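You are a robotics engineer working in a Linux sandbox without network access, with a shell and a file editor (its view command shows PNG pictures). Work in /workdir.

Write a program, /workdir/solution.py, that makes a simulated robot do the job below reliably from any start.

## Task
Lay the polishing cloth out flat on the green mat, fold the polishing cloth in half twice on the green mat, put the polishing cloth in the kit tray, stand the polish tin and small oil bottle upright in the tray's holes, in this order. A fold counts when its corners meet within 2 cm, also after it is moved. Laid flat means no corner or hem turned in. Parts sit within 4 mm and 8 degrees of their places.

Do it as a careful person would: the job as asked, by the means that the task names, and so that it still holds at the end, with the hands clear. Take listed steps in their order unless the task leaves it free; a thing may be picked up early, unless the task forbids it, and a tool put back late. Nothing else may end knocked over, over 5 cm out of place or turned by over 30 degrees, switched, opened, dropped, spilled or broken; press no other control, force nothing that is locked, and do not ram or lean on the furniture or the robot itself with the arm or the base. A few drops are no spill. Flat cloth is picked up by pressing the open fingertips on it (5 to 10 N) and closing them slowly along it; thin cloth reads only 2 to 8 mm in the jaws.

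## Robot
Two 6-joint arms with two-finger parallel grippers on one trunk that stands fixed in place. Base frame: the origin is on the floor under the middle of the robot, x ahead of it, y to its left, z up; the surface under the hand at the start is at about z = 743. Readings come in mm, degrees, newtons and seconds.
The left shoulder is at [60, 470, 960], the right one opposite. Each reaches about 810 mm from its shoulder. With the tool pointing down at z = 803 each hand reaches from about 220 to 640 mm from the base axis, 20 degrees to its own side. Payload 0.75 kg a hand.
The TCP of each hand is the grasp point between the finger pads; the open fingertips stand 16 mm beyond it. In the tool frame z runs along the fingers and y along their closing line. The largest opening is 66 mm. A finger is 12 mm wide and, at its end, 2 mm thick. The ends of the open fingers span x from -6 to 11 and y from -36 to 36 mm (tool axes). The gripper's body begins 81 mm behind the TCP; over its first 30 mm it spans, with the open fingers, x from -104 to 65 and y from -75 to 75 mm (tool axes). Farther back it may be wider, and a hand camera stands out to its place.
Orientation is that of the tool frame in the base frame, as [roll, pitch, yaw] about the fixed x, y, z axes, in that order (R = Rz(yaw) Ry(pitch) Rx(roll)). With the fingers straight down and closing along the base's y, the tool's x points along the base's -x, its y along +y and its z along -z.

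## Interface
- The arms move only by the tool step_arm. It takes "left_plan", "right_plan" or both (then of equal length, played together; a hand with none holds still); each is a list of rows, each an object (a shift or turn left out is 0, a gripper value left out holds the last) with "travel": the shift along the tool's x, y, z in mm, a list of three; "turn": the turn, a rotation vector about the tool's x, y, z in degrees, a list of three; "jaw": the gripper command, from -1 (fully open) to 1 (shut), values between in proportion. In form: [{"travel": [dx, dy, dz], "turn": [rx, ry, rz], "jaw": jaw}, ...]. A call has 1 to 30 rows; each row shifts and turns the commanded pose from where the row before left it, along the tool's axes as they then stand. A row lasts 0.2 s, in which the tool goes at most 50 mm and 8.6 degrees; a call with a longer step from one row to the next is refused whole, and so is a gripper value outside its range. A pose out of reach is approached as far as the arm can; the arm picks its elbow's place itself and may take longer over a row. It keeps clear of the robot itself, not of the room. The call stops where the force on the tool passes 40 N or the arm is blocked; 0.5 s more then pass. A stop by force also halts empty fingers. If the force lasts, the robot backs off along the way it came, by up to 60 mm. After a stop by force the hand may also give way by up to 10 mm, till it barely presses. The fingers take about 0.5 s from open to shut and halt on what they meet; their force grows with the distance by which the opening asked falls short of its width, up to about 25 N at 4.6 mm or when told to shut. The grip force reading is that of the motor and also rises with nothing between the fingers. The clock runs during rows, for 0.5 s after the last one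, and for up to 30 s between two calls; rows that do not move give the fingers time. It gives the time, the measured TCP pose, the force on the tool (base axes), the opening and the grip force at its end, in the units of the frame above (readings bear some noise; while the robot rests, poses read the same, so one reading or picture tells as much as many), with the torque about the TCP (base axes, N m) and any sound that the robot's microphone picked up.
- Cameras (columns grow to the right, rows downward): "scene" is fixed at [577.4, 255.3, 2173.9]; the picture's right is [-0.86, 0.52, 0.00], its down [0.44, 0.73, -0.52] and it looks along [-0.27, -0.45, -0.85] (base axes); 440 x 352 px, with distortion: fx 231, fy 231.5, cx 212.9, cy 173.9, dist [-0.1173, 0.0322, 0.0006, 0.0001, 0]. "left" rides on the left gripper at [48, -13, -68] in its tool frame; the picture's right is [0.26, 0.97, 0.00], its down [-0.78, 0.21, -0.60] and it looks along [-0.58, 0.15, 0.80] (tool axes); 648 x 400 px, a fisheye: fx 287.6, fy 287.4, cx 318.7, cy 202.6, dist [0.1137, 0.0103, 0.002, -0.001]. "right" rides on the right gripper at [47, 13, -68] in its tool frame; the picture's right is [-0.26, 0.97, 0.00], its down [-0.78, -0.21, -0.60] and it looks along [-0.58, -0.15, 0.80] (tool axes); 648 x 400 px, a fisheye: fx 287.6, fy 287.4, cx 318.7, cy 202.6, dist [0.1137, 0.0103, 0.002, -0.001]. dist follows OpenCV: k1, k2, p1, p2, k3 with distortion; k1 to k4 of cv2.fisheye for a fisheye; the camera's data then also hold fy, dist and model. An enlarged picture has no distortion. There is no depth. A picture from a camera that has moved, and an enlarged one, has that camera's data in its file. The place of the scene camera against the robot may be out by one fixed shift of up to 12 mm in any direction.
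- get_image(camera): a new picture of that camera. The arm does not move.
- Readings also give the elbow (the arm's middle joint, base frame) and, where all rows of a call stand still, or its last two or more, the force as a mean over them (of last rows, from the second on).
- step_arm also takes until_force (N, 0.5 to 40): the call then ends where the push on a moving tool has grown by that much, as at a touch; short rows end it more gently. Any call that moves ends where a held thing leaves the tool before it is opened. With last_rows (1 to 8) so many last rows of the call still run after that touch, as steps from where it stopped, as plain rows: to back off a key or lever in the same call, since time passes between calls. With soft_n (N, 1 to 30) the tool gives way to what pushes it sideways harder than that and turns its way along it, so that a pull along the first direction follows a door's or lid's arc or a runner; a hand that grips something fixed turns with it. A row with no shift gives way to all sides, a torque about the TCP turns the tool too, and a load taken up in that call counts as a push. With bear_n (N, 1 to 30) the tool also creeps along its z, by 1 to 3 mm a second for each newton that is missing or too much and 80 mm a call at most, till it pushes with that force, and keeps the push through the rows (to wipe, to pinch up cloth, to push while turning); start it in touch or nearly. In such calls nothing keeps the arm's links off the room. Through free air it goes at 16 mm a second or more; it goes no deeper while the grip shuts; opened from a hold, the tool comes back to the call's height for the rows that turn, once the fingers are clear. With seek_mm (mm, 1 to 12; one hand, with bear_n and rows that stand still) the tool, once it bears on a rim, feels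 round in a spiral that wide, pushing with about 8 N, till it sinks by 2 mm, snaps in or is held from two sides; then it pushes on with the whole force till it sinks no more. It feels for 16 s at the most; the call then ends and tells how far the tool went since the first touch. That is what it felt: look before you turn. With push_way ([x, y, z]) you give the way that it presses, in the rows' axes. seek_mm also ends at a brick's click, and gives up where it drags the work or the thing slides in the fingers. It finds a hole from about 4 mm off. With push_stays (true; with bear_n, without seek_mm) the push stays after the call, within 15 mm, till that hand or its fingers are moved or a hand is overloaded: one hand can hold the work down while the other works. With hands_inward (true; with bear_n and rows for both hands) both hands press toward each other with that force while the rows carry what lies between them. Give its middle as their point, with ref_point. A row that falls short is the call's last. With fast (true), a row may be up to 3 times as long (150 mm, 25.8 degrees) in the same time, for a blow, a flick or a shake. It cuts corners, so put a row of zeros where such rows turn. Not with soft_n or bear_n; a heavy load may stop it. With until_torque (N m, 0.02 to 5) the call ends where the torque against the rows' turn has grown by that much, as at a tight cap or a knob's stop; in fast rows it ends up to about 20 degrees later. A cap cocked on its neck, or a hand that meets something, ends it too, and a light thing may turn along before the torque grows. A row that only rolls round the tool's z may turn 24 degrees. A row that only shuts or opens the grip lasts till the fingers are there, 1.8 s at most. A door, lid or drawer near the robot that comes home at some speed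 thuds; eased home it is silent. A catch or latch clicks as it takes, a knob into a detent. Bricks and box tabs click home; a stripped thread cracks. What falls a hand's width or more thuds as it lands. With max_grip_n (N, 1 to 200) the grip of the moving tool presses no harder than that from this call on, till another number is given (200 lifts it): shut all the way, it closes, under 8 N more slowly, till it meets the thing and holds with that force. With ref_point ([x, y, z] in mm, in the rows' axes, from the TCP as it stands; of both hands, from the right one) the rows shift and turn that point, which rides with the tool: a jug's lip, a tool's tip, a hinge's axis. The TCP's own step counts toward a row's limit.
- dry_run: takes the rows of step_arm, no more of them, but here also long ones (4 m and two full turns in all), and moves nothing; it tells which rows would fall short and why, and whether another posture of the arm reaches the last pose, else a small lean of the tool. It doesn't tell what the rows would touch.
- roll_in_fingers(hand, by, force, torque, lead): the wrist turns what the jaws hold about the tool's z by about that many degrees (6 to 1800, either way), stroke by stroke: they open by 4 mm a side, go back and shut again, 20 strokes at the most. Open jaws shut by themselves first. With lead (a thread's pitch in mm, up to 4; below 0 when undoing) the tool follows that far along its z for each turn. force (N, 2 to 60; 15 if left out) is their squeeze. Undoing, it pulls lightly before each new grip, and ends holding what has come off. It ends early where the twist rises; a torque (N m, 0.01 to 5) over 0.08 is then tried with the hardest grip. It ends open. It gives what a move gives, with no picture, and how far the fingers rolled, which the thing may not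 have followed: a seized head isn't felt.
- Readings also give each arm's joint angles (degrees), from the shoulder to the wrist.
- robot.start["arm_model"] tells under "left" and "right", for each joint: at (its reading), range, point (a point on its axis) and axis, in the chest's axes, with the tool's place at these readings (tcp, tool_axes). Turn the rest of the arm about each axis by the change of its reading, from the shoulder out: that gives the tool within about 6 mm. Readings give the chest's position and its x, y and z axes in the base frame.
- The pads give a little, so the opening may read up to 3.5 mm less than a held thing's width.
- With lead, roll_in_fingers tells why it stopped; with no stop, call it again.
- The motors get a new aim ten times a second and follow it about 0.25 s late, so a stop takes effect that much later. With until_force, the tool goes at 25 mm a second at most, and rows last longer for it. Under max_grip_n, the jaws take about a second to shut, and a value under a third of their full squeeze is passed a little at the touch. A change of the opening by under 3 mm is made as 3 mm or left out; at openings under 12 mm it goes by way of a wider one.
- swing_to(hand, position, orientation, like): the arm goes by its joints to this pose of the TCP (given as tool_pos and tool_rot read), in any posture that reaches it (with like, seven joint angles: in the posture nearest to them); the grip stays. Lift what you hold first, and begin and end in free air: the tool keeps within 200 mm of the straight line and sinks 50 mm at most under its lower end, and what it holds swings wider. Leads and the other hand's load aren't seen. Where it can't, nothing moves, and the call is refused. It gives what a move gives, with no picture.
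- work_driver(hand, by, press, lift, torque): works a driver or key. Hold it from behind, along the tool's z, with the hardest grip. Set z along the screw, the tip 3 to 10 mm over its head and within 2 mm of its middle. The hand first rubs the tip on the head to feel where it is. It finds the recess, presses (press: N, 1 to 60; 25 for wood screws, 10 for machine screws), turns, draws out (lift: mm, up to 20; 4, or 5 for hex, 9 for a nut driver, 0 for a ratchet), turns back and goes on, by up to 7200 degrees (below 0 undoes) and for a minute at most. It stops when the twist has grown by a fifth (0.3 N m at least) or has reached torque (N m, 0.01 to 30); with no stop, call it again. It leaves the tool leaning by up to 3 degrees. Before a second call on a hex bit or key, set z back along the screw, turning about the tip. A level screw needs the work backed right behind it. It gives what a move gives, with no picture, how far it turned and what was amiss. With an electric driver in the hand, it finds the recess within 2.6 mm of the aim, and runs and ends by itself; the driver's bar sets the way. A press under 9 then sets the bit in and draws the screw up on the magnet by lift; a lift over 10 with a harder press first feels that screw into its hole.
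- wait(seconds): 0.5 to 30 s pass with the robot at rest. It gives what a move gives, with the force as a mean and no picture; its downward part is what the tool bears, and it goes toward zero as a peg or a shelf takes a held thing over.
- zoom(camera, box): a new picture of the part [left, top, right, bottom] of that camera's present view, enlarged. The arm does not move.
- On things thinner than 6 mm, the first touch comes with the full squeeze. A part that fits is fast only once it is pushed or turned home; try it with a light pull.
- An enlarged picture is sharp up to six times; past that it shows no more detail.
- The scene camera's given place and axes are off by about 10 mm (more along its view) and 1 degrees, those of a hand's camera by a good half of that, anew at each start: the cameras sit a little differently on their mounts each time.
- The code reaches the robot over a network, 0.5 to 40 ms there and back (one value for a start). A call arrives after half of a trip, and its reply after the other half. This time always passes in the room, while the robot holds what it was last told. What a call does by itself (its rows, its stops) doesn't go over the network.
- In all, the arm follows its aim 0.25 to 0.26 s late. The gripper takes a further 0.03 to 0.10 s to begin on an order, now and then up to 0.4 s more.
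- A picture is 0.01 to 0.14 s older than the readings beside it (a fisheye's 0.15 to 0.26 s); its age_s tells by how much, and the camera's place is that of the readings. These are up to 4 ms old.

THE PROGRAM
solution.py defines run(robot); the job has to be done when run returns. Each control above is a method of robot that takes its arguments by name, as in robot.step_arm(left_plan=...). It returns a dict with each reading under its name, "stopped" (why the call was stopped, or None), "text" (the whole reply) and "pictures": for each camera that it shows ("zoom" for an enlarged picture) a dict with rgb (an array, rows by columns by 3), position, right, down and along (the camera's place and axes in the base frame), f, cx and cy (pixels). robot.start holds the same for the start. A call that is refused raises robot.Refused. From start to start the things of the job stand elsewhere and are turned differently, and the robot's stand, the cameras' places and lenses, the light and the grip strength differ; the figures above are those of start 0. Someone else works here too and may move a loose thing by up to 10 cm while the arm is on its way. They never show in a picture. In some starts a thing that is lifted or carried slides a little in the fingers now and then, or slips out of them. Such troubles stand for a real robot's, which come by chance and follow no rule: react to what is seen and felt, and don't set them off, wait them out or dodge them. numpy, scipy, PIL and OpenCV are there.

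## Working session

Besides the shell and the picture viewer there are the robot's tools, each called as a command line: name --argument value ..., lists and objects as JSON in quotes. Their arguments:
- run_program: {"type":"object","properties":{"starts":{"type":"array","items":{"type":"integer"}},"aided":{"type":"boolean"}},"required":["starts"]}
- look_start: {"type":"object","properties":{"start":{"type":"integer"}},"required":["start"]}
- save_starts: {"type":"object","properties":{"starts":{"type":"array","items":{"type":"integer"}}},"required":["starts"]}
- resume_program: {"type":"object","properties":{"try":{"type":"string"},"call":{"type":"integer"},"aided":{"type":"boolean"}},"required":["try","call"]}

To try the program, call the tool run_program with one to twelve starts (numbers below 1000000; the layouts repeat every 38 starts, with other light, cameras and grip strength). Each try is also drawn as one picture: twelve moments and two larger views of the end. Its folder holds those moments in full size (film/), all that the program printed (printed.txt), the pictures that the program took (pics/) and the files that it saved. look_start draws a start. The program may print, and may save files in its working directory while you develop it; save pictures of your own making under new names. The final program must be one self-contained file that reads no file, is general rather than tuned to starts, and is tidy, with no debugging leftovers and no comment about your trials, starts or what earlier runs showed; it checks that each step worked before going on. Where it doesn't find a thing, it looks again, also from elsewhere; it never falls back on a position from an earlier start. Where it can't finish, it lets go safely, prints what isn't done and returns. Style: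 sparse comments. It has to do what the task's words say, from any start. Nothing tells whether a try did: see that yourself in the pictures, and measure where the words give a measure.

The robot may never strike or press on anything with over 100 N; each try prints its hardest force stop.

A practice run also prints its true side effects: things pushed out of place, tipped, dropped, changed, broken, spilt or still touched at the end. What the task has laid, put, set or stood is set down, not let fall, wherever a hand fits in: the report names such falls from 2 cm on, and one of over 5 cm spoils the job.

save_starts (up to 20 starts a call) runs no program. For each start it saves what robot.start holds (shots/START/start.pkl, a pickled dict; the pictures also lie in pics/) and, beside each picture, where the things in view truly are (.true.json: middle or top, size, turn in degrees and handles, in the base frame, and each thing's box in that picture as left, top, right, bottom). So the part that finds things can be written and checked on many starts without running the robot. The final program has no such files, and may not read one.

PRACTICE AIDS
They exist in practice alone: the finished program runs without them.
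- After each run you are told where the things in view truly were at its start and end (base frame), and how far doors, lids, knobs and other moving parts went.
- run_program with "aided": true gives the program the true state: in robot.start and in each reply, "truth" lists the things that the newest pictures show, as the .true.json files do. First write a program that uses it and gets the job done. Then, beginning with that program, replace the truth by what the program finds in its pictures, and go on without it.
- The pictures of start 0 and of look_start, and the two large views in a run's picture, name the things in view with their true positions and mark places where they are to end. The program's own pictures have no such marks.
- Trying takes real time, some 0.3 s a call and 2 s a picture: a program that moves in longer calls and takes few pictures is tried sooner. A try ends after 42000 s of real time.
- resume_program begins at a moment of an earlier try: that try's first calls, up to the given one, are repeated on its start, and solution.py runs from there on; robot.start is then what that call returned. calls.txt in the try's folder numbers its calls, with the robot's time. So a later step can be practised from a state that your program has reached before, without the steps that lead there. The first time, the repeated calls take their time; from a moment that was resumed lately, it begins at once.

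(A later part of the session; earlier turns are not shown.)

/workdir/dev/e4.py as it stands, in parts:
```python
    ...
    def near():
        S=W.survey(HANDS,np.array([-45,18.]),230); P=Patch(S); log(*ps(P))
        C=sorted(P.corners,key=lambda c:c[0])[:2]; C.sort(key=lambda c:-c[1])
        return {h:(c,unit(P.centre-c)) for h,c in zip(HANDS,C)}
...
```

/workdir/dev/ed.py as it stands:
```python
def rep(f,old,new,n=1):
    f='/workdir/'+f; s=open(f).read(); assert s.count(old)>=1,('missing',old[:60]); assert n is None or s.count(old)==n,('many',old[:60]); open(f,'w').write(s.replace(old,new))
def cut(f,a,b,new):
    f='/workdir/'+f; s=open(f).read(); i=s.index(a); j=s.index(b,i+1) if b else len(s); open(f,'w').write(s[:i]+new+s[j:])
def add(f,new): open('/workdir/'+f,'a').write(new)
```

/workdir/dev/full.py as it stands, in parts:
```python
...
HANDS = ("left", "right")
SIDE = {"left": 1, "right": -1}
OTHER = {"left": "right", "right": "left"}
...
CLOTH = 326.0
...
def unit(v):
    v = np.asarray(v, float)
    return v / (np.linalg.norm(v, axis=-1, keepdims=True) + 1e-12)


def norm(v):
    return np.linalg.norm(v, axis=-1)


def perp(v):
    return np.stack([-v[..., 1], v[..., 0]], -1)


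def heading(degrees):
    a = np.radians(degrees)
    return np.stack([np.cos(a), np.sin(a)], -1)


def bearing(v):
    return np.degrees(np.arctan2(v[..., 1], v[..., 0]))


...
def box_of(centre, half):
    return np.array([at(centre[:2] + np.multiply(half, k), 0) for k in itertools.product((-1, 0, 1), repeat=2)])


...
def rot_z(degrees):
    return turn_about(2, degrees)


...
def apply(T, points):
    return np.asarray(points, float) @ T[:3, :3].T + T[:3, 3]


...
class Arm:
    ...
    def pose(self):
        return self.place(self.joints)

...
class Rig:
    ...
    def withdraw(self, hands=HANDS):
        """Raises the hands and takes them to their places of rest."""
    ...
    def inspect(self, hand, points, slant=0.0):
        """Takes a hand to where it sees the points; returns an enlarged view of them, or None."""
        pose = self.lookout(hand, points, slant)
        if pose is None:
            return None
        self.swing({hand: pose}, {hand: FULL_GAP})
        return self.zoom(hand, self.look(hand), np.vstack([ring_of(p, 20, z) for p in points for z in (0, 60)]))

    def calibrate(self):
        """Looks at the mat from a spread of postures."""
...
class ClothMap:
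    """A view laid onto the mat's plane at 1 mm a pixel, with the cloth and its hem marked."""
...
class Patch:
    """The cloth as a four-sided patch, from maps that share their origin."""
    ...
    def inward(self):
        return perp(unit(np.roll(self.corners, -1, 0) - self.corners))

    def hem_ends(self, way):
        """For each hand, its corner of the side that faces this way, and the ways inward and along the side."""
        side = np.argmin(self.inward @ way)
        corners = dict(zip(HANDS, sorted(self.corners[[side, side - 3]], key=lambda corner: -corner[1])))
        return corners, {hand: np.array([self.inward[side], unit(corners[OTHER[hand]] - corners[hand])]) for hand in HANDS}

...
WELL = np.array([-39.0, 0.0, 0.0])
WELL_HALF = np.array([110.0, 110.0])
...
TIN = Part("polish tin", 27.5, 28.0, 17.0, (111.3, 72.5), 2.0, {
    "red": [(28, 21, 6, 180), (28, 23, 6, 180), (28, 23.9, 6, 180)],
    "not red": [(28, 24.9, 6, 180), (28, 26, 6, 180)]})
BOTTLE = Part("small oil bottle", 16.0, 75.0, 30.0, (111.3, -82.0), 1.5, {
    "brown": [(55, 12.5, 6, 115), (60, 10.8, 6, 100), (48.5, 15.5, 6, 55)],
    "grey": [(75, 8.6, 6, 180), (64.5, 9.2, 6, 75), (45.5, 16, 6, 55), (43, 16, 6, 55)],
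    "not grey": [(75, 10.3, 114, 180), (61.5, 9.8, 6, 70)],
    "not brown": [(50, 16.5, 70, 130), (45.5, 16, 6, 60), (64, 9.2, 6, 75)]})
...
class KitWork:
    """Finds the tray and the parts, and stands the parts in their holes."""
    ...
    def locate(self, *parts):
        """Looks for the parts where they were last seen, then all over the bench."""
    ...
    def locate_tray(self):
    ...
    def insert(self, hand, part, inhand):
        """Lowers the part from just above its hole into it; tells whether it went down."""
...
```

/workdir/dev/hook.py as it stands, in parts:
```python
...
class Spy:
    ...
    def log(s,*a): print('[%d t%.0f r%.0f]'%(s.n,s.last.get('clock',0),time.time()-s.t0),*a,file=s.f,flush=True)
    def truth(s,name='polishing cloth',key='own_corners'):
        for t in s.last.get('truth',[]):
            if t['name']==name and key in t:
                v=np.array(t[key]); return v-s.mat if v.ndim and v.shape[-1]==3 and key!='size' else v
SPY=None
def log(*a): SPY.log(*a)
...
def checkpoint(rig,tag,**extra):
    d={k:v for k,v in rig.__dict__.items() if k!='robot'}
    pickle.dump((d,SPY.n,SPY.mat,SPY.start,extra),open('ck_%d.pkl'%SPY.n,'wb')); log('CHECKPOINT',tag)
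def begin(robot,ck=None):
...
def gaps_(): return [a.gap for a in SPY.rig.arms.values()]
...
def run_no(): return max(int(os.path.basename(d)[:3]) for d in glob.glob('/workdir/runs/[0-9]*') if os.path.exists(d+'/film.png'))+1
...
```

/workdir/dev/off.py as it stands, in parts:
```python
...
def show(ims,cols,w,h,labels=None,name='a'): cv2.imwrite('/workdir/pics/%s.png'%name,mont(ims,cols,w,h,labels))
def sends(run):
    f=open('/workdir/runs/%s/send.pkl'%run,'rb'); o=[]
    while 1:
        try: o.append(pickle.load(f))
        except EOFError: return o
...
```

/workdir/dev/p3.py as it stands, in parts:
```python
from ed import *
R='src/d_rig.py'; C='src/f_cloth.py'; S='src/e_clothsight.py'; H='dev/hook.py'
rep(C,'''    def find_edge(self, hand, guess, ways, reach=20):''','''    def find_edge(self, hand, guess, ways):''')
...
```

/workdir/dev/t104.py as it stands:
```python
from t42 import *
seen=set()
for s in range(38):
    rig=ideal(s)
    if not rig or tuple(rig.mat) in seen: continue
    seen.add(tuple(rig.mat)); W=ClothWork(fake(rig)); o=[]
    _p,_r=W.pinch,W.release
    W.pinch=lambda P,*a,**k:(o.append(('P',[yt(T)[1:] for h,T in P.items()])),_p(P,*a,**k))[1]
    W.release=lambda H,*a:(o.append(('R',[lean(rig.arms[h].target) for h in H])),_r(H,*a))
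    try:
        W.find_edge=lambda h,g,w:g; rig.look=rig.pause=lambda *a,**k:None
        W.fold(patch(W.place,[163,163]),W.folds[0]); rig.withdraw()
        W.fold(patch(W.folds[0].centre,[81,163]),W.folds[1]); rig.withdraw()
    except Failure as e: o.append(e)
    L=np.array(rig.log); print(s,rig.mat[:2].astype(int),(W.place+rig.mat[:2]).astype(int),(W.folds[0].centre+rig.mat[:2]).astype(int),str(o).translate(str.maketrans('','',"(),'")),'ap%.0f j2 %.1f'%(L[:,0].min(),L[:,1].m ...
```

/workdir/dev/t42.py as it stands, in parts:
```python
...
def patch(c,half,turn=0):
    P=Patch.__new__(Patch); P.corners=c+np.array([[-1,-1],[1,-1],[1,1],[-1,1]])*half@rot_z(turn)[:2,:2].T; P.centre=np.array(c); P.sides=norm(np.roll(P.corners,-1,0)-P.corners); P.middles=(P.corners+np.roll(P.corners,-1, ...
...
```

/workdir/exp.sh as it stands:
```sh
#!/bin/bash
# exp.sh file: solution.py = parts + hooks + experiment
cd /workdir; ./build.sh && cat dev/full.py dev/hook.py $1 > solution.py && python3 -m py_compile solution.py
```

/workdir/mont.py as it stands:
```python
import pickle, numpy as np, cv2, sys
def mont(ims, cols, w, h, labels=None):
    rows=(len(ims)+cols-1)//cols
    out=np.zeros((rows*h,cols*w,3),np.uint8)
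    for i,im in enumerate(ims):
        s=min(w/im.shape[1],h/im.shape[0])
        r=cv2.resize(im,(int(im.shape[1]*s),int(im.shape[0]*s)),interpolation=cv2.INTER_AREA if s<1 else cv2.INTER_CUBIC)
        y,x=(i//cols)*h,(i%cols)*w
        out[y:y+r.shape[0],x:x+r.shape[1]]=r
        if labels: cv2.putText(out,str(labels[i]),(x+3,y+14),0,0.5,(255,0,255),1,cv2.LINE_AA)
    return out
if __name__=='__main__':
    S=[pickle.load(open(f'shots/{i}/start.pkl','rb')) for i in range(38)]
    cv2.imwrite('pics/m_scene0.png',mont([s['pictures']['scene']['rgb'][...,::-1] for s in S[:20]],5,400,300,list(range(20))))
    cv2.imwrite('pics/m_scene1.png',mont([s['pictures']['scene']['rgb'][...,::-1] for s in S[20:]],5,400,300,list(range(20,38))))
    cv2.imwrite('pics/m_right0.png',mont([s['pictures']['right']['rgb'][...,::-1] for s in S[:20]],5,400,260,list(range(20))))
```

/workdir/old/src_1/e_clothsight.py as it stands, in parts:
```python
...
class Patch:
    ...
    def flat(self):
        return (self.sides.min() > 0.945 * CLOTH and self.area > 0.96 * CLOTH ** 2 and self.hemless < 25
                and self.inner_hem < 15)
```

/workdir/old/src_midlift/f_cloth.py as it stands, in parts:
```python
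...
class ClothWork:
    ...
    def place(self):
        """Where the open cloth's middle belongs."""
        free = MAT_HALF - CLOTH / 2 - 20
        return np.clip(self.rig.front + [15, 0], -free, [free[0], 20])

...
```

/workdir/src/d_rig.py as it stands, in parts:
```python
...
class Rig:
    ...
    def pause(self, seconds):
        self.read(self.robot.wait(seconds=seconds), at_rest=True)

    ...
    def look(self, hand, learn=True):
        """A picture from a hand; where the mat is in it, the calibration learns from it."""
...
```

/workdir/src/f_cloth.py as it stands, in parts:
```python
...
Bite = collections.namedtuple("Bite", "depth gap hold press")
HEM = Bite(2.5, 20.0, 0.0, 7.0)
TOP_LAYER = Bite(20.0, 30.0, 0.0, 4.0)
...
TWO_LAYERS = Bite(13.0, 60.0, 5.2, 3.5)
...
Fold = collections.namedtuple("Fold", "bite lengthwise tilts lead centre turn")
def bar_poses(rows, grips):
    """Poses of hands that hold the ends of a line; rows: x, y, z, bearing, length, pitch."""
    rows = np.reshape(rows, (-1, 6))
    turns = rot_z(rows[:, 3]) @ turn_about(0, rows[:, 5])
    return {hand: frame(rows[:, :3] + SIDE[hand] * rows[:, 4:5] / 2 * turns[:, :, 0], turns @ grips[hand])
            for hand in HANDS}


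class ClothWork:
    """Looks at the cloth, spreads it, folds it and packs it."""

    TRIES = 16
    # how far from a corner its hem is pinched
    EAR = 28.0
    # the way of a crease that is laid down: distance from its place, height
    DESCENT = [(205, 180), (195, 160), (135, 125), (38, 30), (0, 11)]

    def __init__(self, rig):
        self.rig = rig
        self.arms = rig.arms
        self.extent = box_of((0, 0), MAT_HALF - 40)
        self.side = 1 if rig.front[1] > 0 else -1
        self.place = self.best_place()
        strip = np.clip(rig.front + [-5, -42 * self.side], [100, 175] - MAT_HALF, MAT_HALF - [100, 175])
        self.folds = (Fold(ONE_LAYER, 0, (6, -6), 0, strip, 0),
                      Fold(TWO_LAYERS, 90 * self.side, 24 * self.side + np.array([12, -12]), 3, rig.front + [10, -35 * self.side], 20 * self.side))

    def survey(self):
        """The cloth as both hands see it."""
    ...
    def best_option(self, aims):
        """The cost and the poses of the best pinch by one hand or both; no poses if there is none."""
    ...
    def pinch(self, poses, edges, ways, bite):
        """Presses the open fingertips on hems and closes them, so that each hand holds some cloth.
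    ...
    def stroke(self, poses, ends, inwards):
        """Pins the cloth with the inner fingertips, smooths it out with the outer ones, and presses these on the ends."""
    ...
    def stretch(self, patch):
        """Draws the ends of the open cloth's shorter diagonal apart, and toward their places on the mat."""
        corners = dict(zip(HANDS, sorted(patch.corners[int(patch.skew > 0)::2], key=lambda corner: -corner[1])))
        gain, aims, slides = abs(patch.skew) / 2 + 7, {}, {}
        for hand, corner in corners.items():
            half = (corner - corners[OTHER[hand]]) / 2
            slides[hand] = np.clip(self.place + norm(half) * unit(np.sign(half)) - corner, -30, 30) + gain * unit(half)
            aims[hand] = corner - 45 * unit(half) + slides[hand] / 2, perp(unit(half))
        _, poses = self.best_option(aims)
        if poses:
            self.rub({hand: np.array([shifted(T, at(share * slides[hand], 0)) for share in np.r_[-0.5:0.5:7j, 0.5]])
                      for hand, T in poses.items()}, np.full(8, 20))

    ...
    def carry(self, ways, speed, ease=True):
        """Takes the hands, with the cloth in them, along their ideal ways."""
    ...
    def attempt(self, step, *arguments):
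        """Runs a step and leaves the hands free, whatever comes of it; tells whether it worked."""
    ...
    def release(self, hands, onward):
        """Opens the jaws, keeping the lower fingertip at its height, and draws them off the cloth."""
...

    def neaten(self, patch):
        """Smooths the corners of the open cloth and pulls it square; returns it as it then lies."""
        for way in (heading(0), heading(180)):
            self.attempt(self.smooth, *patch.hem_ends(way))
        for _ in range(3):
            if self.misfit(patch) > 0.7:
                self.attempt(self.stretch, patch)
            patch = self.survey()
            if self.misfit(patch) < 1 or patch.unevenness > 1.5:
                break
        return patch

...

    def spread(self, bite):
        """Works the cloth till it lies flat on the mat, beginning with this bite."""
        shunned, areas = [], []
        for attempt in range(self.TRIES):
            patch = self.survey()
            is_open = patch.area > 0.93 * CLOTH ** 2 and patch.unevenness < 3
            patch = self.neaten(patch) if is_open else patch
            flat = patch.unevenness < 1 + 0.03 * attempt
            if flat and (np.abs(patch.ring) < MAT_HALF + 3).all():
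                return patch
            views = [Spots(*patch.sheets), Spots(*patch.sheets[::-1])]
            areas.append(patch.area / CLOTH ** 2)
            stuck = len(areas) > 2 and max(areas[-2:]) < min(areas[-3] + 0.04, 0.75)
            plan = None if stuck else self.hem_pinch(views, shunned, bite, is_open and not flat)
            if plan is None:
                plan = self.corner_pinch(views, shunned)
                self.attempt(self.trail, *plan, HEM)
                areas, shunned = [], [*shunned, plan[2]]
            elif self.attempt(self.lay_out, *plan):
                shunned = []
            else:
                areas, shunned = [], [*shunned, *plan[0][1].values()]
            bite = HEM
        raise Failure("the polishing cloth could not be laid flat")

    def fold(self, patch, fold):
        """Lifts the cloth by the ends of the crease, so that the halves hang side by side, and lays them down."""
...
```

```bash
cd /workdir && sed -n '/    def strains/,/    def route/p' src/d_rig.py && cat > dev/e35.py <<'P'
def study(self,patch,fold,V):
    rig=self.rig; SPY.get_image(camera='scene'); C=SPY.truth(); m=self.side
    o=np.argsort(C[:,:2]@heading(fold.lengthwise)); F=V['L']; L=F
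    def rec(tag,look=False):
        if look: [rig.look(h,False) for h in HANDS]
        SPY.get_image(camera='scene'); l,r=(a.pose[:3,3] for a in rig.arms.values()); D=SPY.truth()[L]; z=D[:,2].copy(); D=D-(l+r)/2; a=D[:,:2]@heading(fold.turn); b=np.abs(D[:,:2]@heading(fold.turn+90))
        f=lambda v:' '.join('%3d'%round(x) for x in v)
        print('%-6s'%tag,'%3d:'%a.mean(),f(a-a.mean()),'|',f(b-b.mean()),'|',f(z),'M%.0f'%norm(D[:,None]-D).max(),gaps_(),[int(np.degrees(np.arcsin(x.pose[:2,2]@heading(fold.turn)))) for x in rig.arms.values()])
    side = np.argmax(patch.inward @ heading(fold.lengthwise))
    lengthwise = perp(unit(patch.inward[side - 1] - patch.inward[side - 3]))
    edges, ways = ({hand: values[side - 2 + SIDE[hand]] for hand in HANDS} for values in (patch.middles - fold.lead * patch.inward[side], patch.inward[:, None]))
    _, poses = self.best_option({hand: (edges[hand] + fold.bite.depth * ways[hand][0], lengthwise, fold.turn - fold.lengthwise, tilt) for hand, tilt in zip(HANDS, fold.tilts)})
    self.pinch(poses, edges, ways, fold.bite)
    first = self.bar
    grips = {hand: rot_z(-first[3]) @ T[:3, :3] for hand, T in poses.items()}
    rows = [(*fold.centre + (short - CLOTH / 4 + 16) * heading(fold.turn), z, 90 + fold.turn, first[4] + 1, V.get('pitch',-35)) for short, z in V.get('D',self.DESCENT)]
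    for row in ((*first[:2], 185, *first[3:]), rows[0]):
        self.carry(bar_poses(row, grips), 90); self.rig.pause(1.01)
    rec('hang',V.get('steps'))
    if V.get('steps'):
        for r in rows[2:]: self.carry(bar_poses(r, grips), 60); rec('z%d'%r[2],r[2]<60)
    else: self.carry(bar_poses(rows[1:], grips), 60)
    self.release(HANDS, -1.5 * heading(fold.turn)); rec('free',V.get('steps'))
def folds_b(W):
    m=W.side; f=W.rig.front
    return Fold(TWO_LAYERS,0,(36,-36),3,f+[0,15-15*m],0)
def layers(ck):
    import re,ast
    run,n=ck.split('/'); flat=last=var=None
    for l in open('/workdir/runs/%s/log.txt'%run):
        k=re.match(r'\[(\d+) t\d+ r\d+\] (\w+) ?(.*)',l)
        if not k: continue
        if int(k[1])>int(n): break
        T=re.search(r'\[\[.*\]\]',l)
        if k[2]=='patch' and T: last=np.array(ast.literal_eval(T[0]),float)
        if k[2]=='CHECKPOINT' and k[3]=='flat': flat=last
        if k[2]=='variant': var=k[3]
    far=np.argsort(flat[:,0])[2:]; near=np.argsort(flat[:,0])[:2]
    return far[np.argsort(-flat[far,1])],near[np.argsort(-flat[near,1])],var=='B'
@guarded
def run(robot):
    global SNAP
    SNAP=False
    ck,V=PLAN[run_no()-FIRST]; ck=ck.replace('_','_start'); print(ck,V)
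    rig=begin(robot,ck.replace('/','/ck_')+'.pkl'); W=ClothWork(rig); P=SPY.extra['P']; A,B,b=layers(ck); i=int((W.side>0)!=b); V=dict(V,L=[A[i],B[i],B[1-i],A[1-i]])
    f=folds_b(W) if b else W.folds[1]
    f=f._replace(lead=V.get('lead',0),bite=Bite(*V.get('bite',TWO_LAYERS)),centre=f.centre+V.get('shift',0))
    W.attempt(study,W,P,f,V)
P
cat > dev/plan.sh <<'P'
#!/bin/bash
# plan.sh experiment 'PLAN expression'
cd /workdir; n=$(ls runs | tail -1 | cut -c1-3); (cat $1; echo "FIRST=$((10#$n+1))"; echo "PLAN=$2") > dev/_x.py; ./exp.sh dev/_x.py; echo next $((10#$n+1))
P
chmod +x dev/plan.sh; dev/plan.sh dev/e35.py "[(c,dict(lead=3,steps=1,D=[(205,180),(195,160),(135,125),(100,91),(68,60),(38,30),(18,20),(0,11)])) for c in ('109_2/211','109_6/320')]"
```

```text
    def strains(self, hand, ideal, partner=None):
        """Costs of a grid of leans from an ideal pose, and the grid's two axes.

        With the other hand's fingertips at partner, leaning about the line to it is cheap."""
        arm, point = self.arms[hand], ideal[:3, 3]
        line = heading(arm.outward(point)) if partner is None else (partner - point)[:2]
        axes = unit([at(line, 0), at(perp(line), 0)])
        poses = frame(point, rot_vec(self.LEANS.reshape(-1, 2) @ axes) @ ideal[:3, :3])
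        joints = arm.solve(poses)
        if partner is None:
            spare = self.apart({hand: joints}) - 20
        else:
            spare = norm(line) / 2 - 7 - ((arm.balls(joints) - point) @ axes[0] + arm.RADII)[:, :len(arm.BALLS)].max(1)
        short = np.maximum([4 - arm.margin(poses, roll=False), 6 - self.room(hand, joints) / 2, -spare / 2], 0).sum(0)
        costs = norm(self.LEANS / [70, 70 if partner is None else 40]) ** 2
        return costs + 0.3 * short.reshape(costs.shape) ** 2, axes

    def leaning(self, hand, ideals, partners):
        """Poses near the ideal ones that lean smoothly, and no more than reach and room need."""
        costs, axes = zip(*(self.strains(hand, T, partner) for T, partner in zip(ideals, partners)))
        size = len(self.LEANS)
        totals = [(norm(self.LEANS) / 16) ** 2 + costs[0]]
        steps = -(norm(self.LEANS[size // 2 - 2:size // 2 + 3, size // 2 - 2:size // 2 + 3]) / 16) ** 2
        for cost in costs[1:]:
            totals.append(ndimage.grey_erosion(totals[-1], structure=steps, mode="nearest") + cost)
        leans = []
        for total in totals[::-1]:
            step = (norm(self.LEANS - leans[-1]) / 16) ** 2 if leans else 0
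            leans.append(self.LEANS.reshape(-1, 2)[np.argmin(total + step)])
        leans = ndimage.gaussian_filter1d(leans[::-1], 0.7, axis=0, mode="nearest")
        poses = frame(ideals[:, :3, 3], rot_vec(np.einsum("ni,nij->nj", leans, axes)) @ ideals[:, :3, :3])
        return self.arms[hand].within_limits(poses)

    def steer(self, ways):
        """Close-set poses along lists of ideal poses, leant to stay within reach."""
        ways = {hand: [self.arms[hand].target, *np.reshape(way, (-1, 4, 4))] for hand, way in ways.items()}
        counts = np.ceil(leg_lengths(ways, 22, 8))
        marks = np.concatenate([leg + np.arange(1, count + 1) / count for leg, count in enumerate(counts)])
        ideals = {hand: along(way, marks) for hand, way in ways.items()}
        return {hand: self.leaning(hand, T, ideals[OTHER[hand]][:, :3, 3] if len(ways) == 2 else [None] * len(T))
                for hand, T in ideals.items()}

    def route(self, stages):
next 110
```

resume_program --try "109_start2" --call 211 --aided true

```text
start 2: the program ran to its end; ended at 381 s after 46 calls; force stops 0; side effects: none; picture: runs/110_start2/film.png
truly, at the start (base frame, mm): polishing cloth middle [461.0, 38.0, 761.0], its own corners [[397.0, 115.0, 745.0], [430.0, 17.0, 744.0], [559.0, -60.0, 744.0], [391.0, 71.0, 749.0]], 19% lying open; green mat top [443.0, 31.0, 743.0], turned -90.0 degrees; kit tray top [364.0, -354.0, 745.0], turned -90.0 degrees; polish tin middle [328.0, 341.0, 754.0], turned 94.0 degrees; small oil bottle middle [399.0, 339.0, 777.0], turned 99.0 degrees; kit tray middle [403.0, -354.0, 755.0], turned -90.0 degrees
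truly, at the end (base frame, mm): polishing cloth middle [440.0, 31.0, 747.0], its own corners [[544.0, 72.0, 751.0], [539.0, 82.0, 750.0], [530.0, 88.0, 745.0], [542.0, 72.0, 749.0]], 26% lying open; green mat top [443.0, 31.0, 743.0], turned -90.0 degrees; kit tray top [364.0, -354.0, 745.0], turned -90.0 degrees; polish tin middle [328.0, 341.0, 754.0], turned 94.0 degrees; small oil bottle middle [399.0, 339.0, 777.0], turned 99.0 degrees; kit tray middle [403.0, -354.0, 755.0], turned -90.0 degrees
109_start2/211 {'lead': 3, 'steps': 1, 'D': [(205, 180), (195, 160), (135, 125), (100, 91), (68, 60), (38, 30), (18, 20), (0, 11)]}
hang     0: -16   5   8   4 |   3  -5  -2   5 |  41  36  32  47 M26 [5.5, 5.5] [39, 27]
z125    24: -19   2   9   8 |   4  -6  -3   4 |   1   2   1   3 M29 [5.5, 5.5] [34, 28]
z91     62: -21  -1   7  15 |   4  -7  -2   4 |   1   4   3   1 M36 [5.5, 5.5] [23, 27]
z60     94: -21   0   7  14 |   4  -7  -2   5 |   1   4   3   1 M36 [5.5, 5.5] [29, 28]
z30    123: -21   0   8  13 |   4  -7  -1   4 |   1   3   3   1 M34 [5.5, 5.5] [23, 28]
z20    137: -16   4  10   2 |   5  -6  -3   5 |   1   5   7   7 M28 [5.5, 5.5] [22, 28]
z11    141: -11   5   7  -1 |   6  -5  -4   3 |   1   6   8   7 M22 [5.5, 3.8] [22, 28]
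free   189: -11   5   7  -1 |   6  -5  -4   3 |   2   6   8   7 M22 [25.6, 26.3] [16, 12]
```

resume_program --try "109_start6" --call 320 --aided true

```text
start 6: the program ran to its end; ended at 552 s after 49 calls; force stops 0; side effects: none; picture: runs/111_start6/film.png
truly, at the start (base frame, mm): polishing cloth middle [494.0, 169.0, 757.0], its own corners [[416.0, 234.0, 744.0], [474.0, 151.0, 744.0], [638.0, 131.0, 747.0], [410.0, 172.0, 744.0]], 25% lying open; green mat top [443.0, 131.0, 743.0], turned -90.0 degrees; kit tray top [364.0, -254.0, 745.0], turned -90.0 degrees; polish tin middle [304.0, 443.0, 754.0], turned -39.0 degrees; small oil bottle middle [390.0, 459.0, 777.0], turned -9.0 degrees; kit tray middle [403.0, -254.0, 755.0], turned -90.0 degrees
truly, at the end (base frame, mm): polishing cloth middle [435.0, 31.0, 748.0], its own corners [[541.0, 57.0, 744.0], [537.0, 81.0, 744.0], [540.0, 83.0, 745.0], [505.0, 73.0, 744.0]], 27% lying open; green mat top [443.0, 131.0, 743.0], turned -90.0 degrees; kit tray top [364.0, -254.0, 745.0], turned -90.0 degrees; polish tin middle [304.0, 443.0, 754.0], turned -39.0 degrees; small oil bottle middle [390.0, 459.0, 777.0], turned -9.0 degrees; kit tray middle [403.0, -254.0, 755.0], turned -90.0 degrees
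109_start6/320 {'lead': 3, 'steps': 1, 'D': [(205, 180), (195, 160), (135, 125), (100, 91), (68, 60), (38, 30), (18, 20), (0, 11)]}
hang     2: -13  -4   2  16 |  -3 -13   6  10 |  44  30  44  45 M34 [5.0, 5.0] [39, 25]
z125    20: -31  12   8  11 |  -4 -12   6  10 |   1   1   3   1 M44 [5.0, 5.0] [34, 28]
z91     57: -32  12   8  13 |  -4 -12   6  10 |   1   1   3   2 M47 [4.6, 5.0] [23, 28]
z60     87: -32  12   8  11 |  -4 -12   6  10 |   1   1   3   2 M45 [5.0, 5.0] [29, 28]
z30    119: -32  13   8  12 |  -4 -11   5  10 |   1   1   2   1 M46 [4.6, 5.0] [23, 28]
z20    131: -29  15   5   8 |  -9 -12   9  13 |   1   1   1   1 M44 [5.0, 5.0] [23, 27]
z11    135: -24  15   4   5 |  -9 -12   9  13 |   1   1   1   2 M38 [5.0, 5.0] [22, 28]
free   183: -24  15   3   5 |  -9 -12   9  12 |   1   1   1   2 M39 [25.7, 25.7] [16, 18]
```

```bash
cd /workdir && dev/plan.sh dev/e35.py "[(c,dict(lead=3,steps=1,D=[(235,180),(232,154),(172,138),(130,125),(72,91),(35,60),(10,30),(0,11)])) for c in ('109_6/320','109_2/211')]"
```

```text
next 112
```

resume_program --try "109_start6" --call 320 --aided true

```text
start 6: the program ran to its end; ended at 549 s after 45 calls; force stops 0; side effects: none; picture: runs/112_start6/film.png
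truly, at the start (base frame, mm): polishing cloth middle [494.0, 169.0, 757.0], its own corners [[416.0, 234.0, 744.0], [474.0, 151.0, 744.0], [638.0, 131.0, 747.0], [410.0, 172.0, 744.0]], 25% lying open; green mat top [443.0, 131.0, 743.0], turned -90.0 degrees; kit tray top [364.0, -254.0, 745.0], turned -90.0 degrees; polish tin middle [304.0, 443.0, 754.0], turned -39.0 degrees; small oil bottle middle [390.0, 459.0, 777.0], turned -9.0 degrees; kit tray middle [403.0, -254.0, 755.0], turned -90.0 degrees
truly, at the end (base frame, mm): polishing cloth middle [433.0, 34.0, 748.0], its own corners [[536.0, 73.0, 744.0], [534.0, 77.0, 749.0], [536.0, 83.0, 749.0], [517.0, 96.0, 744.0]], 26% lying open; green mat top [443.0, 131.0, 743.0], turned -90.0 degrees; kit tray top [364.0, -254.0, 745.0], turned -90.0 degrees; polish tin middle [304.0, 443.0, 754.0], turned -39.0 degrees; small oil bottle middle [390.0, 459.0, 777.0], turned -9.0 degrees; kit tray middle [403.0, -254.0, 755.0], turned -90.0 degrees
109_start6/320 {'lead': 3, 'steps': 1, 'D': [(235, 180), (232, 154), (172, 138), (130, 125), (72, 91), (35, 60), (10, 30), (0, 11)]}
hang    -1: -19  -4   6  17 |   6  -5  -4   3 |  54  34  43  45 M37 [5.3, 7.3] [40, 25]
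z138     8: -32   8  11  13 |   7  -5  -4   1 |  12   1   2   2 M46 [5.3, 7.3] [34, 28]
z125    42: -39  11  14  14 |   7  -5  -4   3 |   1   1   3   1 M54 [5.3, 7.3] [34, 32]
z91     85: -25   7   9   9 |  10  -7  -5   2 |   1   1   4   3 M37 [5.3, 7.3] [34, 28]
z60    112: -23   7   8   8 |  10  -7  -5   2 |   1   1   5   4 M35 [5.3, 7.3] [28, 28]
z30    129: -21   9   6   6 |  10  -7  -4   2 |   1   1   6   6 M34 [5.3, 7.3] [22, 28]
z11    133: -17   8   4   5 |   9  -8  -4   2 |   1   1   6   6 M30 [5.3, 7.3] [17, 27]
free   179: -18   8   5   5 |   8  -7  -4   3 |   1   1   6   6 M30 [26.4, 26.1] [17, 18]
```

resume_program --try "109_start2" --call 211 --aided true

```text
start 2: the program ran to its end; ended at 382 s after 45 calls; force stops 0; side effects: none; picture: runs/113_start2/film.png
truly, at the start (base frame, mm): polishing cloth middle [461.0, 38.0, 761.0], its own corners [[397.0, 115.0, 745.0], [430.0, 17.0, 744.0], [559.0, -60.0, 744.0], [391.0, 71.0, 749.0]], 19% lying open; green mat top [443.0, 31.0, 743.0], turned -90.0 degrees; kit tray top [364.0, -354.0, 745.0], turned -90.0 degrees; polish tin middle [328.0, 341.0, 754.0], turned 94.0 degrees; small oil bottle middle [399.0, 339.0, 777.0], turned 99.0 degrees; kit tray middle [403.0, -354.0, 755.0], turned -90.0 degrees
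truly, at the end (base frame, mm): polishing cloth middle [441.0, 33.0, 747.0], its own corners [[542.0, 85.0, 747.0], [539.0, 86.0, 749.0], [533.0, 90.0, 744.0], [541.0, 72.0, 747.0]], 26% lying open; green mat top [443.0, 31.0, 743.0], turned -90.0 degrees; kit tray top [364.0, -354.0, 745.0], turned -90.0 degrees; polish tin middle [328.0, 341.0, 754.0], turned 94.0 degrees; small oil bottle middle [399.0, 339.0, 777.0], turned 99.0 degrees; kit tray middle [403.0, -354.0, 755.0], turned -90.0 degrees
109_start2/211 {'lead': 3, 'steps': 1, 'D': [(235, 180), (232, 154), (172, 138), (130, 125), (72, 91), (35, 60), (10, 30), (0, 11)]}
hang     8: -17   3   7   6 |   0 -11   4   7 |  44  40  45  54 M26 [5.0, 5.6] [40, 27]
z138    12: -18   8   6   5 |  -1 -11   6   6 |   1   2   5  10 M28 [5.0, 5.6] [34, 27]
z125    48: -10   6   4   0 |   2 -12   5   5 |   1   1   2   6 M21 [5.0, 5.6] [23, 32]
z91     90:  -9   6   3   0 |   2 -12   5   5 |   1   1   1   3 M20 [5.0, 5.6] [34, 28]
z60    114:  -9   6   3   0 |   2 -12   4   5 |   1   2   2   4 M20 [5.0, 5.6] [23, 27]
z30    132:  -8   6   3   0 |   3 -12   4   4 |   1   3   3   5 M21 [5.0, 5.6] [22, 28]
z11    139:  -7   5   3   0 |   4 -10   3   3 |   1   4   4   6 M20 [5.0, 5.7] [22, 28]
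free   187:  -8   6   2  -1 |   4 -10   3   3 |   1   4   4   6 M20 [26.5, 26.2] [16, 12]
```

```bash
cd /workdir && python3 - <<'P'
import sys; sys.path.insert(0,'dev')
from ed import *
rep('src/f_cloth.py','''    # the way of a crease that is laid down: distance from its place, height
    DESCENT = [(205, 180), (195, 160), (135, 125), (38, 30), (0, 11)]''','''    # the way of a crease that is laid down with all layers trailing taut: distance from its place, height
    DESCENT = [(235, 180), (232, 152), (172, 135), (130, 121), (72, 88), (35, 58), (10, 30), (0, 11)]''')
rep('src/f_cloth.py','np.array([12, -12]), 3, rig.front','np.array([12, -12]), 0, rig.front')
P
cat > dev/e36.py <<'P'
def mis(strip=False):
    C=SPY.truth(); C=C[:,:2] if strip else C; d=np.sort(norm(C[:,None]-C),1); return d[:,1].max() if strip else d.max()
def looks(rig,h,pts):
    rig.withdraw([OTHER[h]]); return [rig.inspect(h,pts,s) for s in (48,0)]
OLD=[(205, 180), (195, 160), (135, 125), (38, 30), (0, 11)]
@guarded
def run(robot):
    global SNAP
    SNAP=False
    rig=begin(robot); rig.calibrate(); K=KitWork(rig); K.locate(TIN,BOTTLE); K.locate_tray(); W=ClothWork(rig); W.TRIES=10; bite=HEM
    r=int(robot.start['left_tool_pos'][0]*10)
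    for cycle in range(6):
      if SPY.n>800: break
      try:
        P=W.spread(bite); checkpoint(rig,'flat',P=P); bite=HEM
        v=r+cycle; f=W.folds; log('variant','A'+'gs'[v%2]+'no'[v//2%2])
        W.DESCENT=[ClothWork.DESCENT,OLD][v//2%2]
        if not W.attempt(W.fold,P,f[0]): continue
        P=W.survey(); bite=TOP_LAYER; checkpoint(rig,'strip',P=P); W.DESCENT=ClothWork.DESCENT
        if mis(True)>15 or not W.attempt(W.fold,P,f[1]._replace(bite=[TWO_LAYERS,Bite(15,42,0,6)][v%2])): continue
        P=W.survey(); m=W.side; h=HANDS[int(m<0)]
        if mis()<50: looks(rig,h,W.extent)
        checkpoint(rig,'packet',P=P,tray=K.tray)
        if mis()<24 and W.attempt(W.pack,P,K.tray):
            well=apply(K.tray,WELL)
            P=Patch([ClothMap(looks(rig,'right',box_of(well,WELL_HALF))[1],well)]); checkpoint(rig,'packed',P=P,tray=K.tray)
            if SPY.n>760: break
            W.attempt(W.unpack,P,K.tray); bite=HEM
      except Failure as e: log('FAILURE',e)
    rig.withdraw()
P
./exp.sh dev/e36.py; cd dev; python3 t104.py | cut -c1-150; grep -E "patch|lay_out|trail" ../runs/109_start28/log.txt | tail -32 | cut -c1-175
```

```text
0 [493 -19] [440 -22] [425 -42] [P [6 6] R [[-33 6] [-33 -6]] P [36 11] R [[-35 19] [-20 -11]]] ap12 j2 -7.4
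1 [393  81] [415  22] [425  42] [P [6 6] R [[-33 6] [-33 -6]] P [11 36] R [[-20 11] [-35 -19]]] ap12 j2 -7.4
2 [443  31] [415  22] [425  42] [P [6 6] R [[-33 6] [-33 -6]] P [11 36] R [[-20 11] [-35 -19]]] ap12 j2 -7.4
3 [443 131] [415  72] [425  68] [P [6 6] R [[-33 2] [-33 -6]] P [11 36] R [[-20 11] [-35 -19]]] ap15 j2 -7.9
7 [393 -69] [415 -22] [425 -42] [P [6 6] R [[-33 6] [-33 -6]] P [36 11] R [[-35 19] [-20 -11]]] ap12 j2 -7.4
10 [393 -19] [415 -22] [425 -42] [P [6 6] R [[-33 6] [-33 -6]] P [36 11] R [[-35 19] [-20 -11]]] ap12 j2 -7.4
11 [393  31] [415  22] [425  42] [P [6 6] R [[-33 6] [-33 -6]] P [11 36] R [[-20 11] [-35 -19]]] ap12 j2 -7.4
18 [543 -69] [490 -22] [425 -42] [P [6 6] R [[-33 6] [-33 -6]] P [36 11] R [[-35 19] [-20 -11]]] ap12 j2 -7.4
20 [443  81] [415  22] [425  42] [P [6 6] R [[-33 6] [-33 -6]] P [11 36] R [[-20 11] [-35 -19]]] ap12 j2 -7.4
21 [443 -69] [415 -22] [425 -42] [P [6 6] R [[-33 6] [-33 -6]] P [36 11] R [[-35 19] [-20 -11]]] ap12 j2 -7.4
25 [493  81] [440  22] [425  42] [P [6 6] R [[-33 6] [-33 -6]] P [11 36] R [[-20 11] [-35 -19]]] ap12 j2 -7.4
26 [393 131] [415  72] [425  68] [P [6 6] R [[-33 2] [-33 -6]] P [11 36] R [[-20 11] [-35 -19]]] ap15 j2 -7.9
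28 [443 -19] [415 -22] [425 -42] [P [6 6] R [[-33 6] [-33 -6]] P [36 11] R [[-35 19] [-20 -11]]] ap12 j2 -7.4
[44 t50 r40] patch u12.24 [155. 299. 155. 299.] b [26.  4. 14. 14.] r72 s77 a0.27 k0 [100.  47.  64.  85.] [[-31, 53, 1], [35, -25, 1], [203, -86, 1], [-15, -33, 1]] 0.27
[84 t116 r223] lay_out (None, 192, 200, [26.4, 26.0])
[95 t130 r235] patch u11.43 [334. 166. 327. 295.] b [27.  3.  2.  3.] r30 s30 a0.68 k82 [ 66. 100. 100. 100.] [[136, 104, 3], [61, -25, 1], [-122, -179, 1], [-189, 119, 8]] 0.
[124 t183 r378] lay_out (None, 272, 278, [26.0, 26.4])
[130 t187 r383] patch u1.07 [327. 324. 323. 326.] b [2. 5. 2. 7.] r8 s5 a1.00 k10 [100. 100.  98.  97.] [[133, 171, 3], [130, -147, 17], [-188, -163, 1], [-193, 160, 9]] 0.99
[166 t250 r490] patch u0.51 [325. 327. 322. 323.] b [2. 2. 2. 3.] r4 s6 a1.00 k-10 [100. 100. 100. 100.] [[131, 159, 3], [130, -164, 12], [-193, -163, 1], [-193, 158, 8]] 0.98
[178 t269 r515] patch u0.41 [324. 326. 325. 322.] b [2. 2. 2. 3.] r3 s5 a1.00 k9 [100. 100. 100. 100.] [[135, 160, 3], [124, -164, 12], [-198, -165, 1], [-192, 157, 8]] 0.98
[190 t287 r541] patch u0.57 [323. 326. 325. 327.] b [2. 3. 1. 4.] r3 s5 a1.00 k-8 [100. 100. 100. 100.] [[125, 164, 3], [125, -158, 12], [-198, -161, 1], [-201, 164, 8]] 0.99
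[219 t335 r642] patch u11.52 [328. 165. 330. 165.] b [3. 2. 5. 3.] r3 s7 a0.52 k2 [  3. 100. 100. 100.] [[-180, 90, 4], [138, 21, 14], [141, 23, 1], [-181, 88, 1]] 0.51
[248 t385 r764] patch u11.74 [167. 168. 166. 162.] b [2. 2. 4. 1.] r3 s10 a0.26 k3 [  1. 100. 100.   4.] [[50, 104, 1], [52, 100, 18], [58, 103, 6], [59, 100, 5]] 0.26
[263 t400 r777] patch u11.60 [166. 168. 165. 164.] b [1. 2. 4. 2.] r3 s10 a0.26 k0 [  1. 100. 100.   5.] [[50, 104, 1], [52, 100, 18], [58, 103, 6], [59, 100, 5]] 0.26
[280 t436 r887] lay_out (None, 144, 105, [26.0, 26.4])
[291 t450 r900] patch u14.22 [191. 127. 212. 174.] b [ 3.  1. 15.  9.] r19 s63 a0.27 k16 [ 61. 100. 100.  60.] [[-12, -48, 1], [-213, 72, 18], [-97, -63, 27], [-88, -72, 31]] 
[335 t523 r1071] lay_out (None, 240, 231, [26.0, 25.6])
[349 t536 r1084] patch u3.15 [323. 320. 329. 317.] b [ 8. 20.  3.  3.] r33 s7 a0.96 k1 [ 82.  80. 100.  98.] [[-191, -138, 2], [-181, 171, 8], [141, 162, 1], [50, -112, 1]] 0.
[366 t574 r1162] lay_out (None, 200, 208, [26.0, 26.0])
[380 t587 r1176] patch u3.55 [325. 325. 327. 321.] b [ 7. 23.  2.  3.] r24 s9 a0.98 k4 [ 88.  87. 100. 100.] [[-186, -148, 2], [-185, 165, 8], [138, 171, 1], [79, -115, 1]] 0.
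[408 t632 r1291] lay_out (None, 244, 235, [26.0, 26.0])
[418 t641 r1301] patch u3.48 [321. 327. 329. 323.] b [23.  3.  1.  4.] r22 s37 a0.99 k-6 [ 92. 100.  99.  92.] [[125, -176, 10], [125, 142, 9], [-197, 139, 5], [-146, -143, 26
[436 t677 r1386] lay_out (None, 280, 257, [26.4, 26.0])
[450 t691 r1400] patch u3.72 [324. 326. 327. 326.] b [ 6. 24.  3. 12.] r21 s7 a0.99 k7 [90. 88. 99. 92.] [[-180, -163, 2], [-179, 153, 21], [131, 170, 3], [88, -115, 1]] 0.98
[482 t744 r1520] lay_out (None, 220, 219, [25.6, 26.4])
[492 t754 r1531] patch u3.73 [324. 326. 327. 324.] b [ 8. 24.  3. 12.] r22 s7 a0.99 k5 [87. 88. 99. 95.] [[-189, -167, 1], [-173, 142, 21], [137, 147, 4], [81, -134, 1]] 0.97
[508 t784 r1616] lay_out (None, 248, 234, [26.4, 26.4])
[518 t792 r1625] patch u3.78 [322. 304. 327. 320.] b [25.  8.  5.  4.] r22 s37 a0.95 k10 [ 57.  90. 100.  95.] [[106, -193, 2], [130, 124, 1], [-191, 141, 1], [-146, -140, 13]
[535 t828 r1712] lay_out (None, 248, 235, [26.0, 26.4])
[545 t837 r1722] patch u3.19 [321. 328. 327. 320.] b [21.  2.  4.  4.] r20 s38 a0.99 k-6 [ 93.  95. 100.  91.] [[125, -186, 6], [134, 134, 1], [-188, 146, 2], [-138, -135, 12]
[561 t868 r1793] lay_out (None, 268, 245, [26.0, 25.6])
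[575 t881 r1808] patch u3.46 [325. 326. 326. 326.] b [ 5. 22.  4. 15.] r21 s6 a0.99 k6 [92. 88. 98. 95.] [[-185, -157, 2], [-183, 155, 22], [124, 182, 1], [83, -107, 1]] 0.97
[628 t959 r1995] lay_out (None, 244, 234, [26.4, 26.4])
```

```bash
cd /workdir/dev; cat > t110.py <<'P'
# response of stretch
from off import *
import re,ast
R=[]
for f in sorted(sum([glob.glob('/workdir/runs/%s*/log.txt'%p) for p in sys.argv[1].split(',')],[])):
    run=f.split('/')[-2]; N=sorted({s['n'] for s in sends(run) if 'stretch' in s['by']}); S=sorted({s['n'] for s in sends(run) if 'stroke' in s['by']}); P=[]
    for l in open(f):
        m=re.match(r'\[(\d+) t\d+ r\d+\] patch .* k(-?\d+) .*?(\[\[.*\]\])',l)
        if m:
            C=np.array(ast.literal_eval(m[3]),float)[:,:2]; C=C[np.argsort(bearing(C-C.mean(0)))]; P.append((int(m[1]),int(m[2]),norm(C[0]-C[2])-norm(C[1]-C[3])))
    for a,b in zip(P,P[1:]):
        if any(a[0]<n<b[0] for n in N): R.append((abs(a[1]),int(b[1]*(np.sign(a[1]) or 1))))
import itertools
for k,g in itertools.groupby(sorted(R),lambda r:min(r[0]//3*3,30)): print(k,[r[1] for r in g])
P
python3 t110.py 106,107,109; python3 - <<'P'
from off import *
ims=[];lab=[]
for n in (379,380,417,418,544,545,574,575):
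    for f in glob.glob('/workdir/runs/109_start28/v/%04d_*.png'%n): ims.append(cv2.imread(f)); lab.append(f[-14:])
show(ims,4,380,380,lab)
P
```

```text
0 [-17, -11, -2, -1, 0, 2, -12, -11, -11, -5, -2, 3]
3 [-15, -9, -6, -2, 0, 1, 1, -24, -10, -4, -3, -3, -2, -2, -1, 3, -22, -11, -5, -3, -1, -1, 0, 1]
6 [-14, -7, -5, -4, -2, -1, -1, -1, 1, 6, -17, -16, -11, -10, -9, -9, -8, -7, -4, -4, -3, -2, -2, -14, -3, -2, -2, 1, 1, 1, 3]
9 [-14, -13, -13, -13, -10, -9, -8, -6, -4, -2, 1, -10, -9, -9, -8, -7, -3, -1, -11, -8, -6, -5, -4, 0, 2]
12 [-15, -12, -9, -7, -2, 0, 1, 2, -21, -13, -11, -8, -5, -3, -3, 1, -12, -10, -7, -4, 0]
15 [-10, -2, -23, -7, -6, -2, -1, -5, -4, 0, 4]
18 [-12, -9, -7, -3, -8, -2, 5]
21 [0, -7, -6, -12]
24 [-4]
```

View /workdir/pics/a.png

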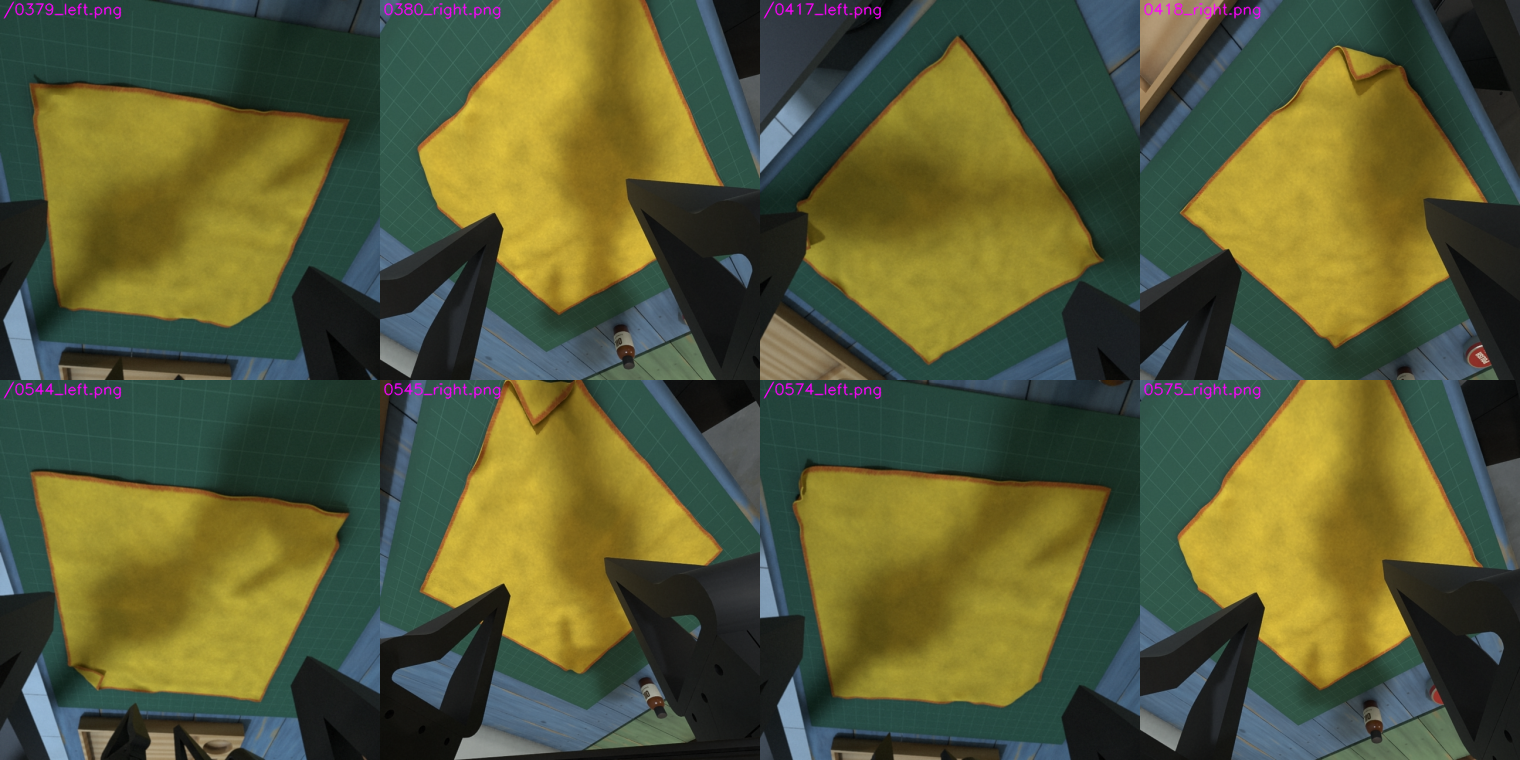

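```bash
cd /workdir && python3 - <<'P'
import sys; sys.path.insert(0,'dev')
from ed import *
f='src/f_cloth.py'
rep(f,'''        corners = dict(zip(HANDS, sorted(patch.corners[int(patch.skew > 0)::2], key=lambda corner: -corner[1])))
        gain, aims, slides = abs(patch.skew) / 2 + 7, {}, {}
        for hand, corner in corners.items():
            half = (corner - corners[OTHER[hand]]) / 2
            slides[hand] = np.clip(self.place + norm(half) * unit(np.sign(half)) - corner, -30, 30) + gain * unit(half)
''','''        skew = patch.skew + self.BIAS * self.side
        corners = dict(zip(HANDS, sorted(patch.corners[int(skew > 0)::2], key=lambda corner: -corner[1])))
        gain, aims, slides = abs(skew) / 2 + 4.3, {}, {}
        limit = 30 * (self.misfits(patch)[1] > 0.7)
        for hand, corner in corners.items():
            half = (corner - corners[OTHER[hand]]) / 2
            slides[hand] = np.clip(self.place + norm(half) * unit(np.sign(half)) - corner, -limit, limit) + gain * unit(half)
''')
cut(f,'    def neaten(self, patch):','    def spread(self, bite):','''    def turn_out(self, patch):
        """Pushes up a corner that lies turned in."""
        k = np.argmax(patch.blunt)
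        inward = unit(patch.centre - patch.corners[k])
        end = patch.corners[k] + (1.4 * patch.stray - 33) * inward
        hand = HANDS[int(inward[1] > 0)]
        _, poses = self.best_option({hand: (end + 36 * inward, inward)})
        if poses:
            self.rig.withdraw([OTHER[hand]])
            self.stroke(poses, {hand: end}, {hand: inward})

    def neaten(self, patch):
        """Smooths the corners of the open cloth and pulls it square; returns it as it then lies."""
        if patch.stray > 22:
            self.attempt(self.turn_out, patch)
        for way in (heading(0), heading(180)):
            self.attempt(self.smooth, *patch.hem_ends(way))
        for _ in range(5):
            if max(self.misfits(patch)) > 1:
                self.attempt(self.stretch, patch)
            patch = self.survey()
            if max(self.misfits(patch)) < 1 or patch.unevenness > 1.5:
                break
        return patch

    def misfits(self, patch):
        """Two numbers that are below 1 if the open cloth lies square, and in its place."""
        return abs(patch.skew + self.BIAS * self.side) / 4.5, (np.abs(patch.corners - self.place).max() - CLOTH / 2) / 24

''')
rep(f,'''    EAR = 28.0
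''','''    EAR = 28.0
    # the skew left in the open cloth, since the bottom layer falls back a little in the second fold
    BIAS = 2.0
''')
rep(f,'''            is_open = patch.area > 0.93 * CLOTH ** 2 and patch.unevenness < 3
            patch = self.neaten(patch) if is_open else patch
''','''            is_open = patch.area > 0.93 * CLOTH ** 2 and patch.unevenness < 4.5
            if is_open and patch.blunt.max() < max(patch.stray, 12):
                patch = self.neaten(patch)
''')
P
./exp.sh dev/e36.py; cd dev; python3 - <<'P'
from off import *
import re,ast
E=[]
for f in sorted(glob.glob('/workdir/runs/109*/log.txt')):
    e=[]
    for l in open(f):
        m=re.match(r'\[(\d+) t\d+ r\d+\] patch u0.* k(-?\d+) .*?(\[\[.*\]\])',l)
        if m:
            C=np.array(ast.literal_eval(m[3]),float); z=C[:,2].max(); C=C[:,:2]; C=C[np.argsort(bearing(C-C.mean(0)))]; e.append(int(m[2])-(norm(C[0]-C[2])-norm(C[1]-C[3])))
    print(np.round(e).astype(int))
P
```

```text
[8]
[-9 -5 -6 -7  4  6]
[9 5 3]
[-5 15  9 -2]
[-1 -6 -1 -4  3  7]
[ 5  4 -3 -1  5  5]
[7 3]
[-11  -6  -8]
[ 5 -9 -3 -6]
[-2 -4 -8 -5 -1]
```

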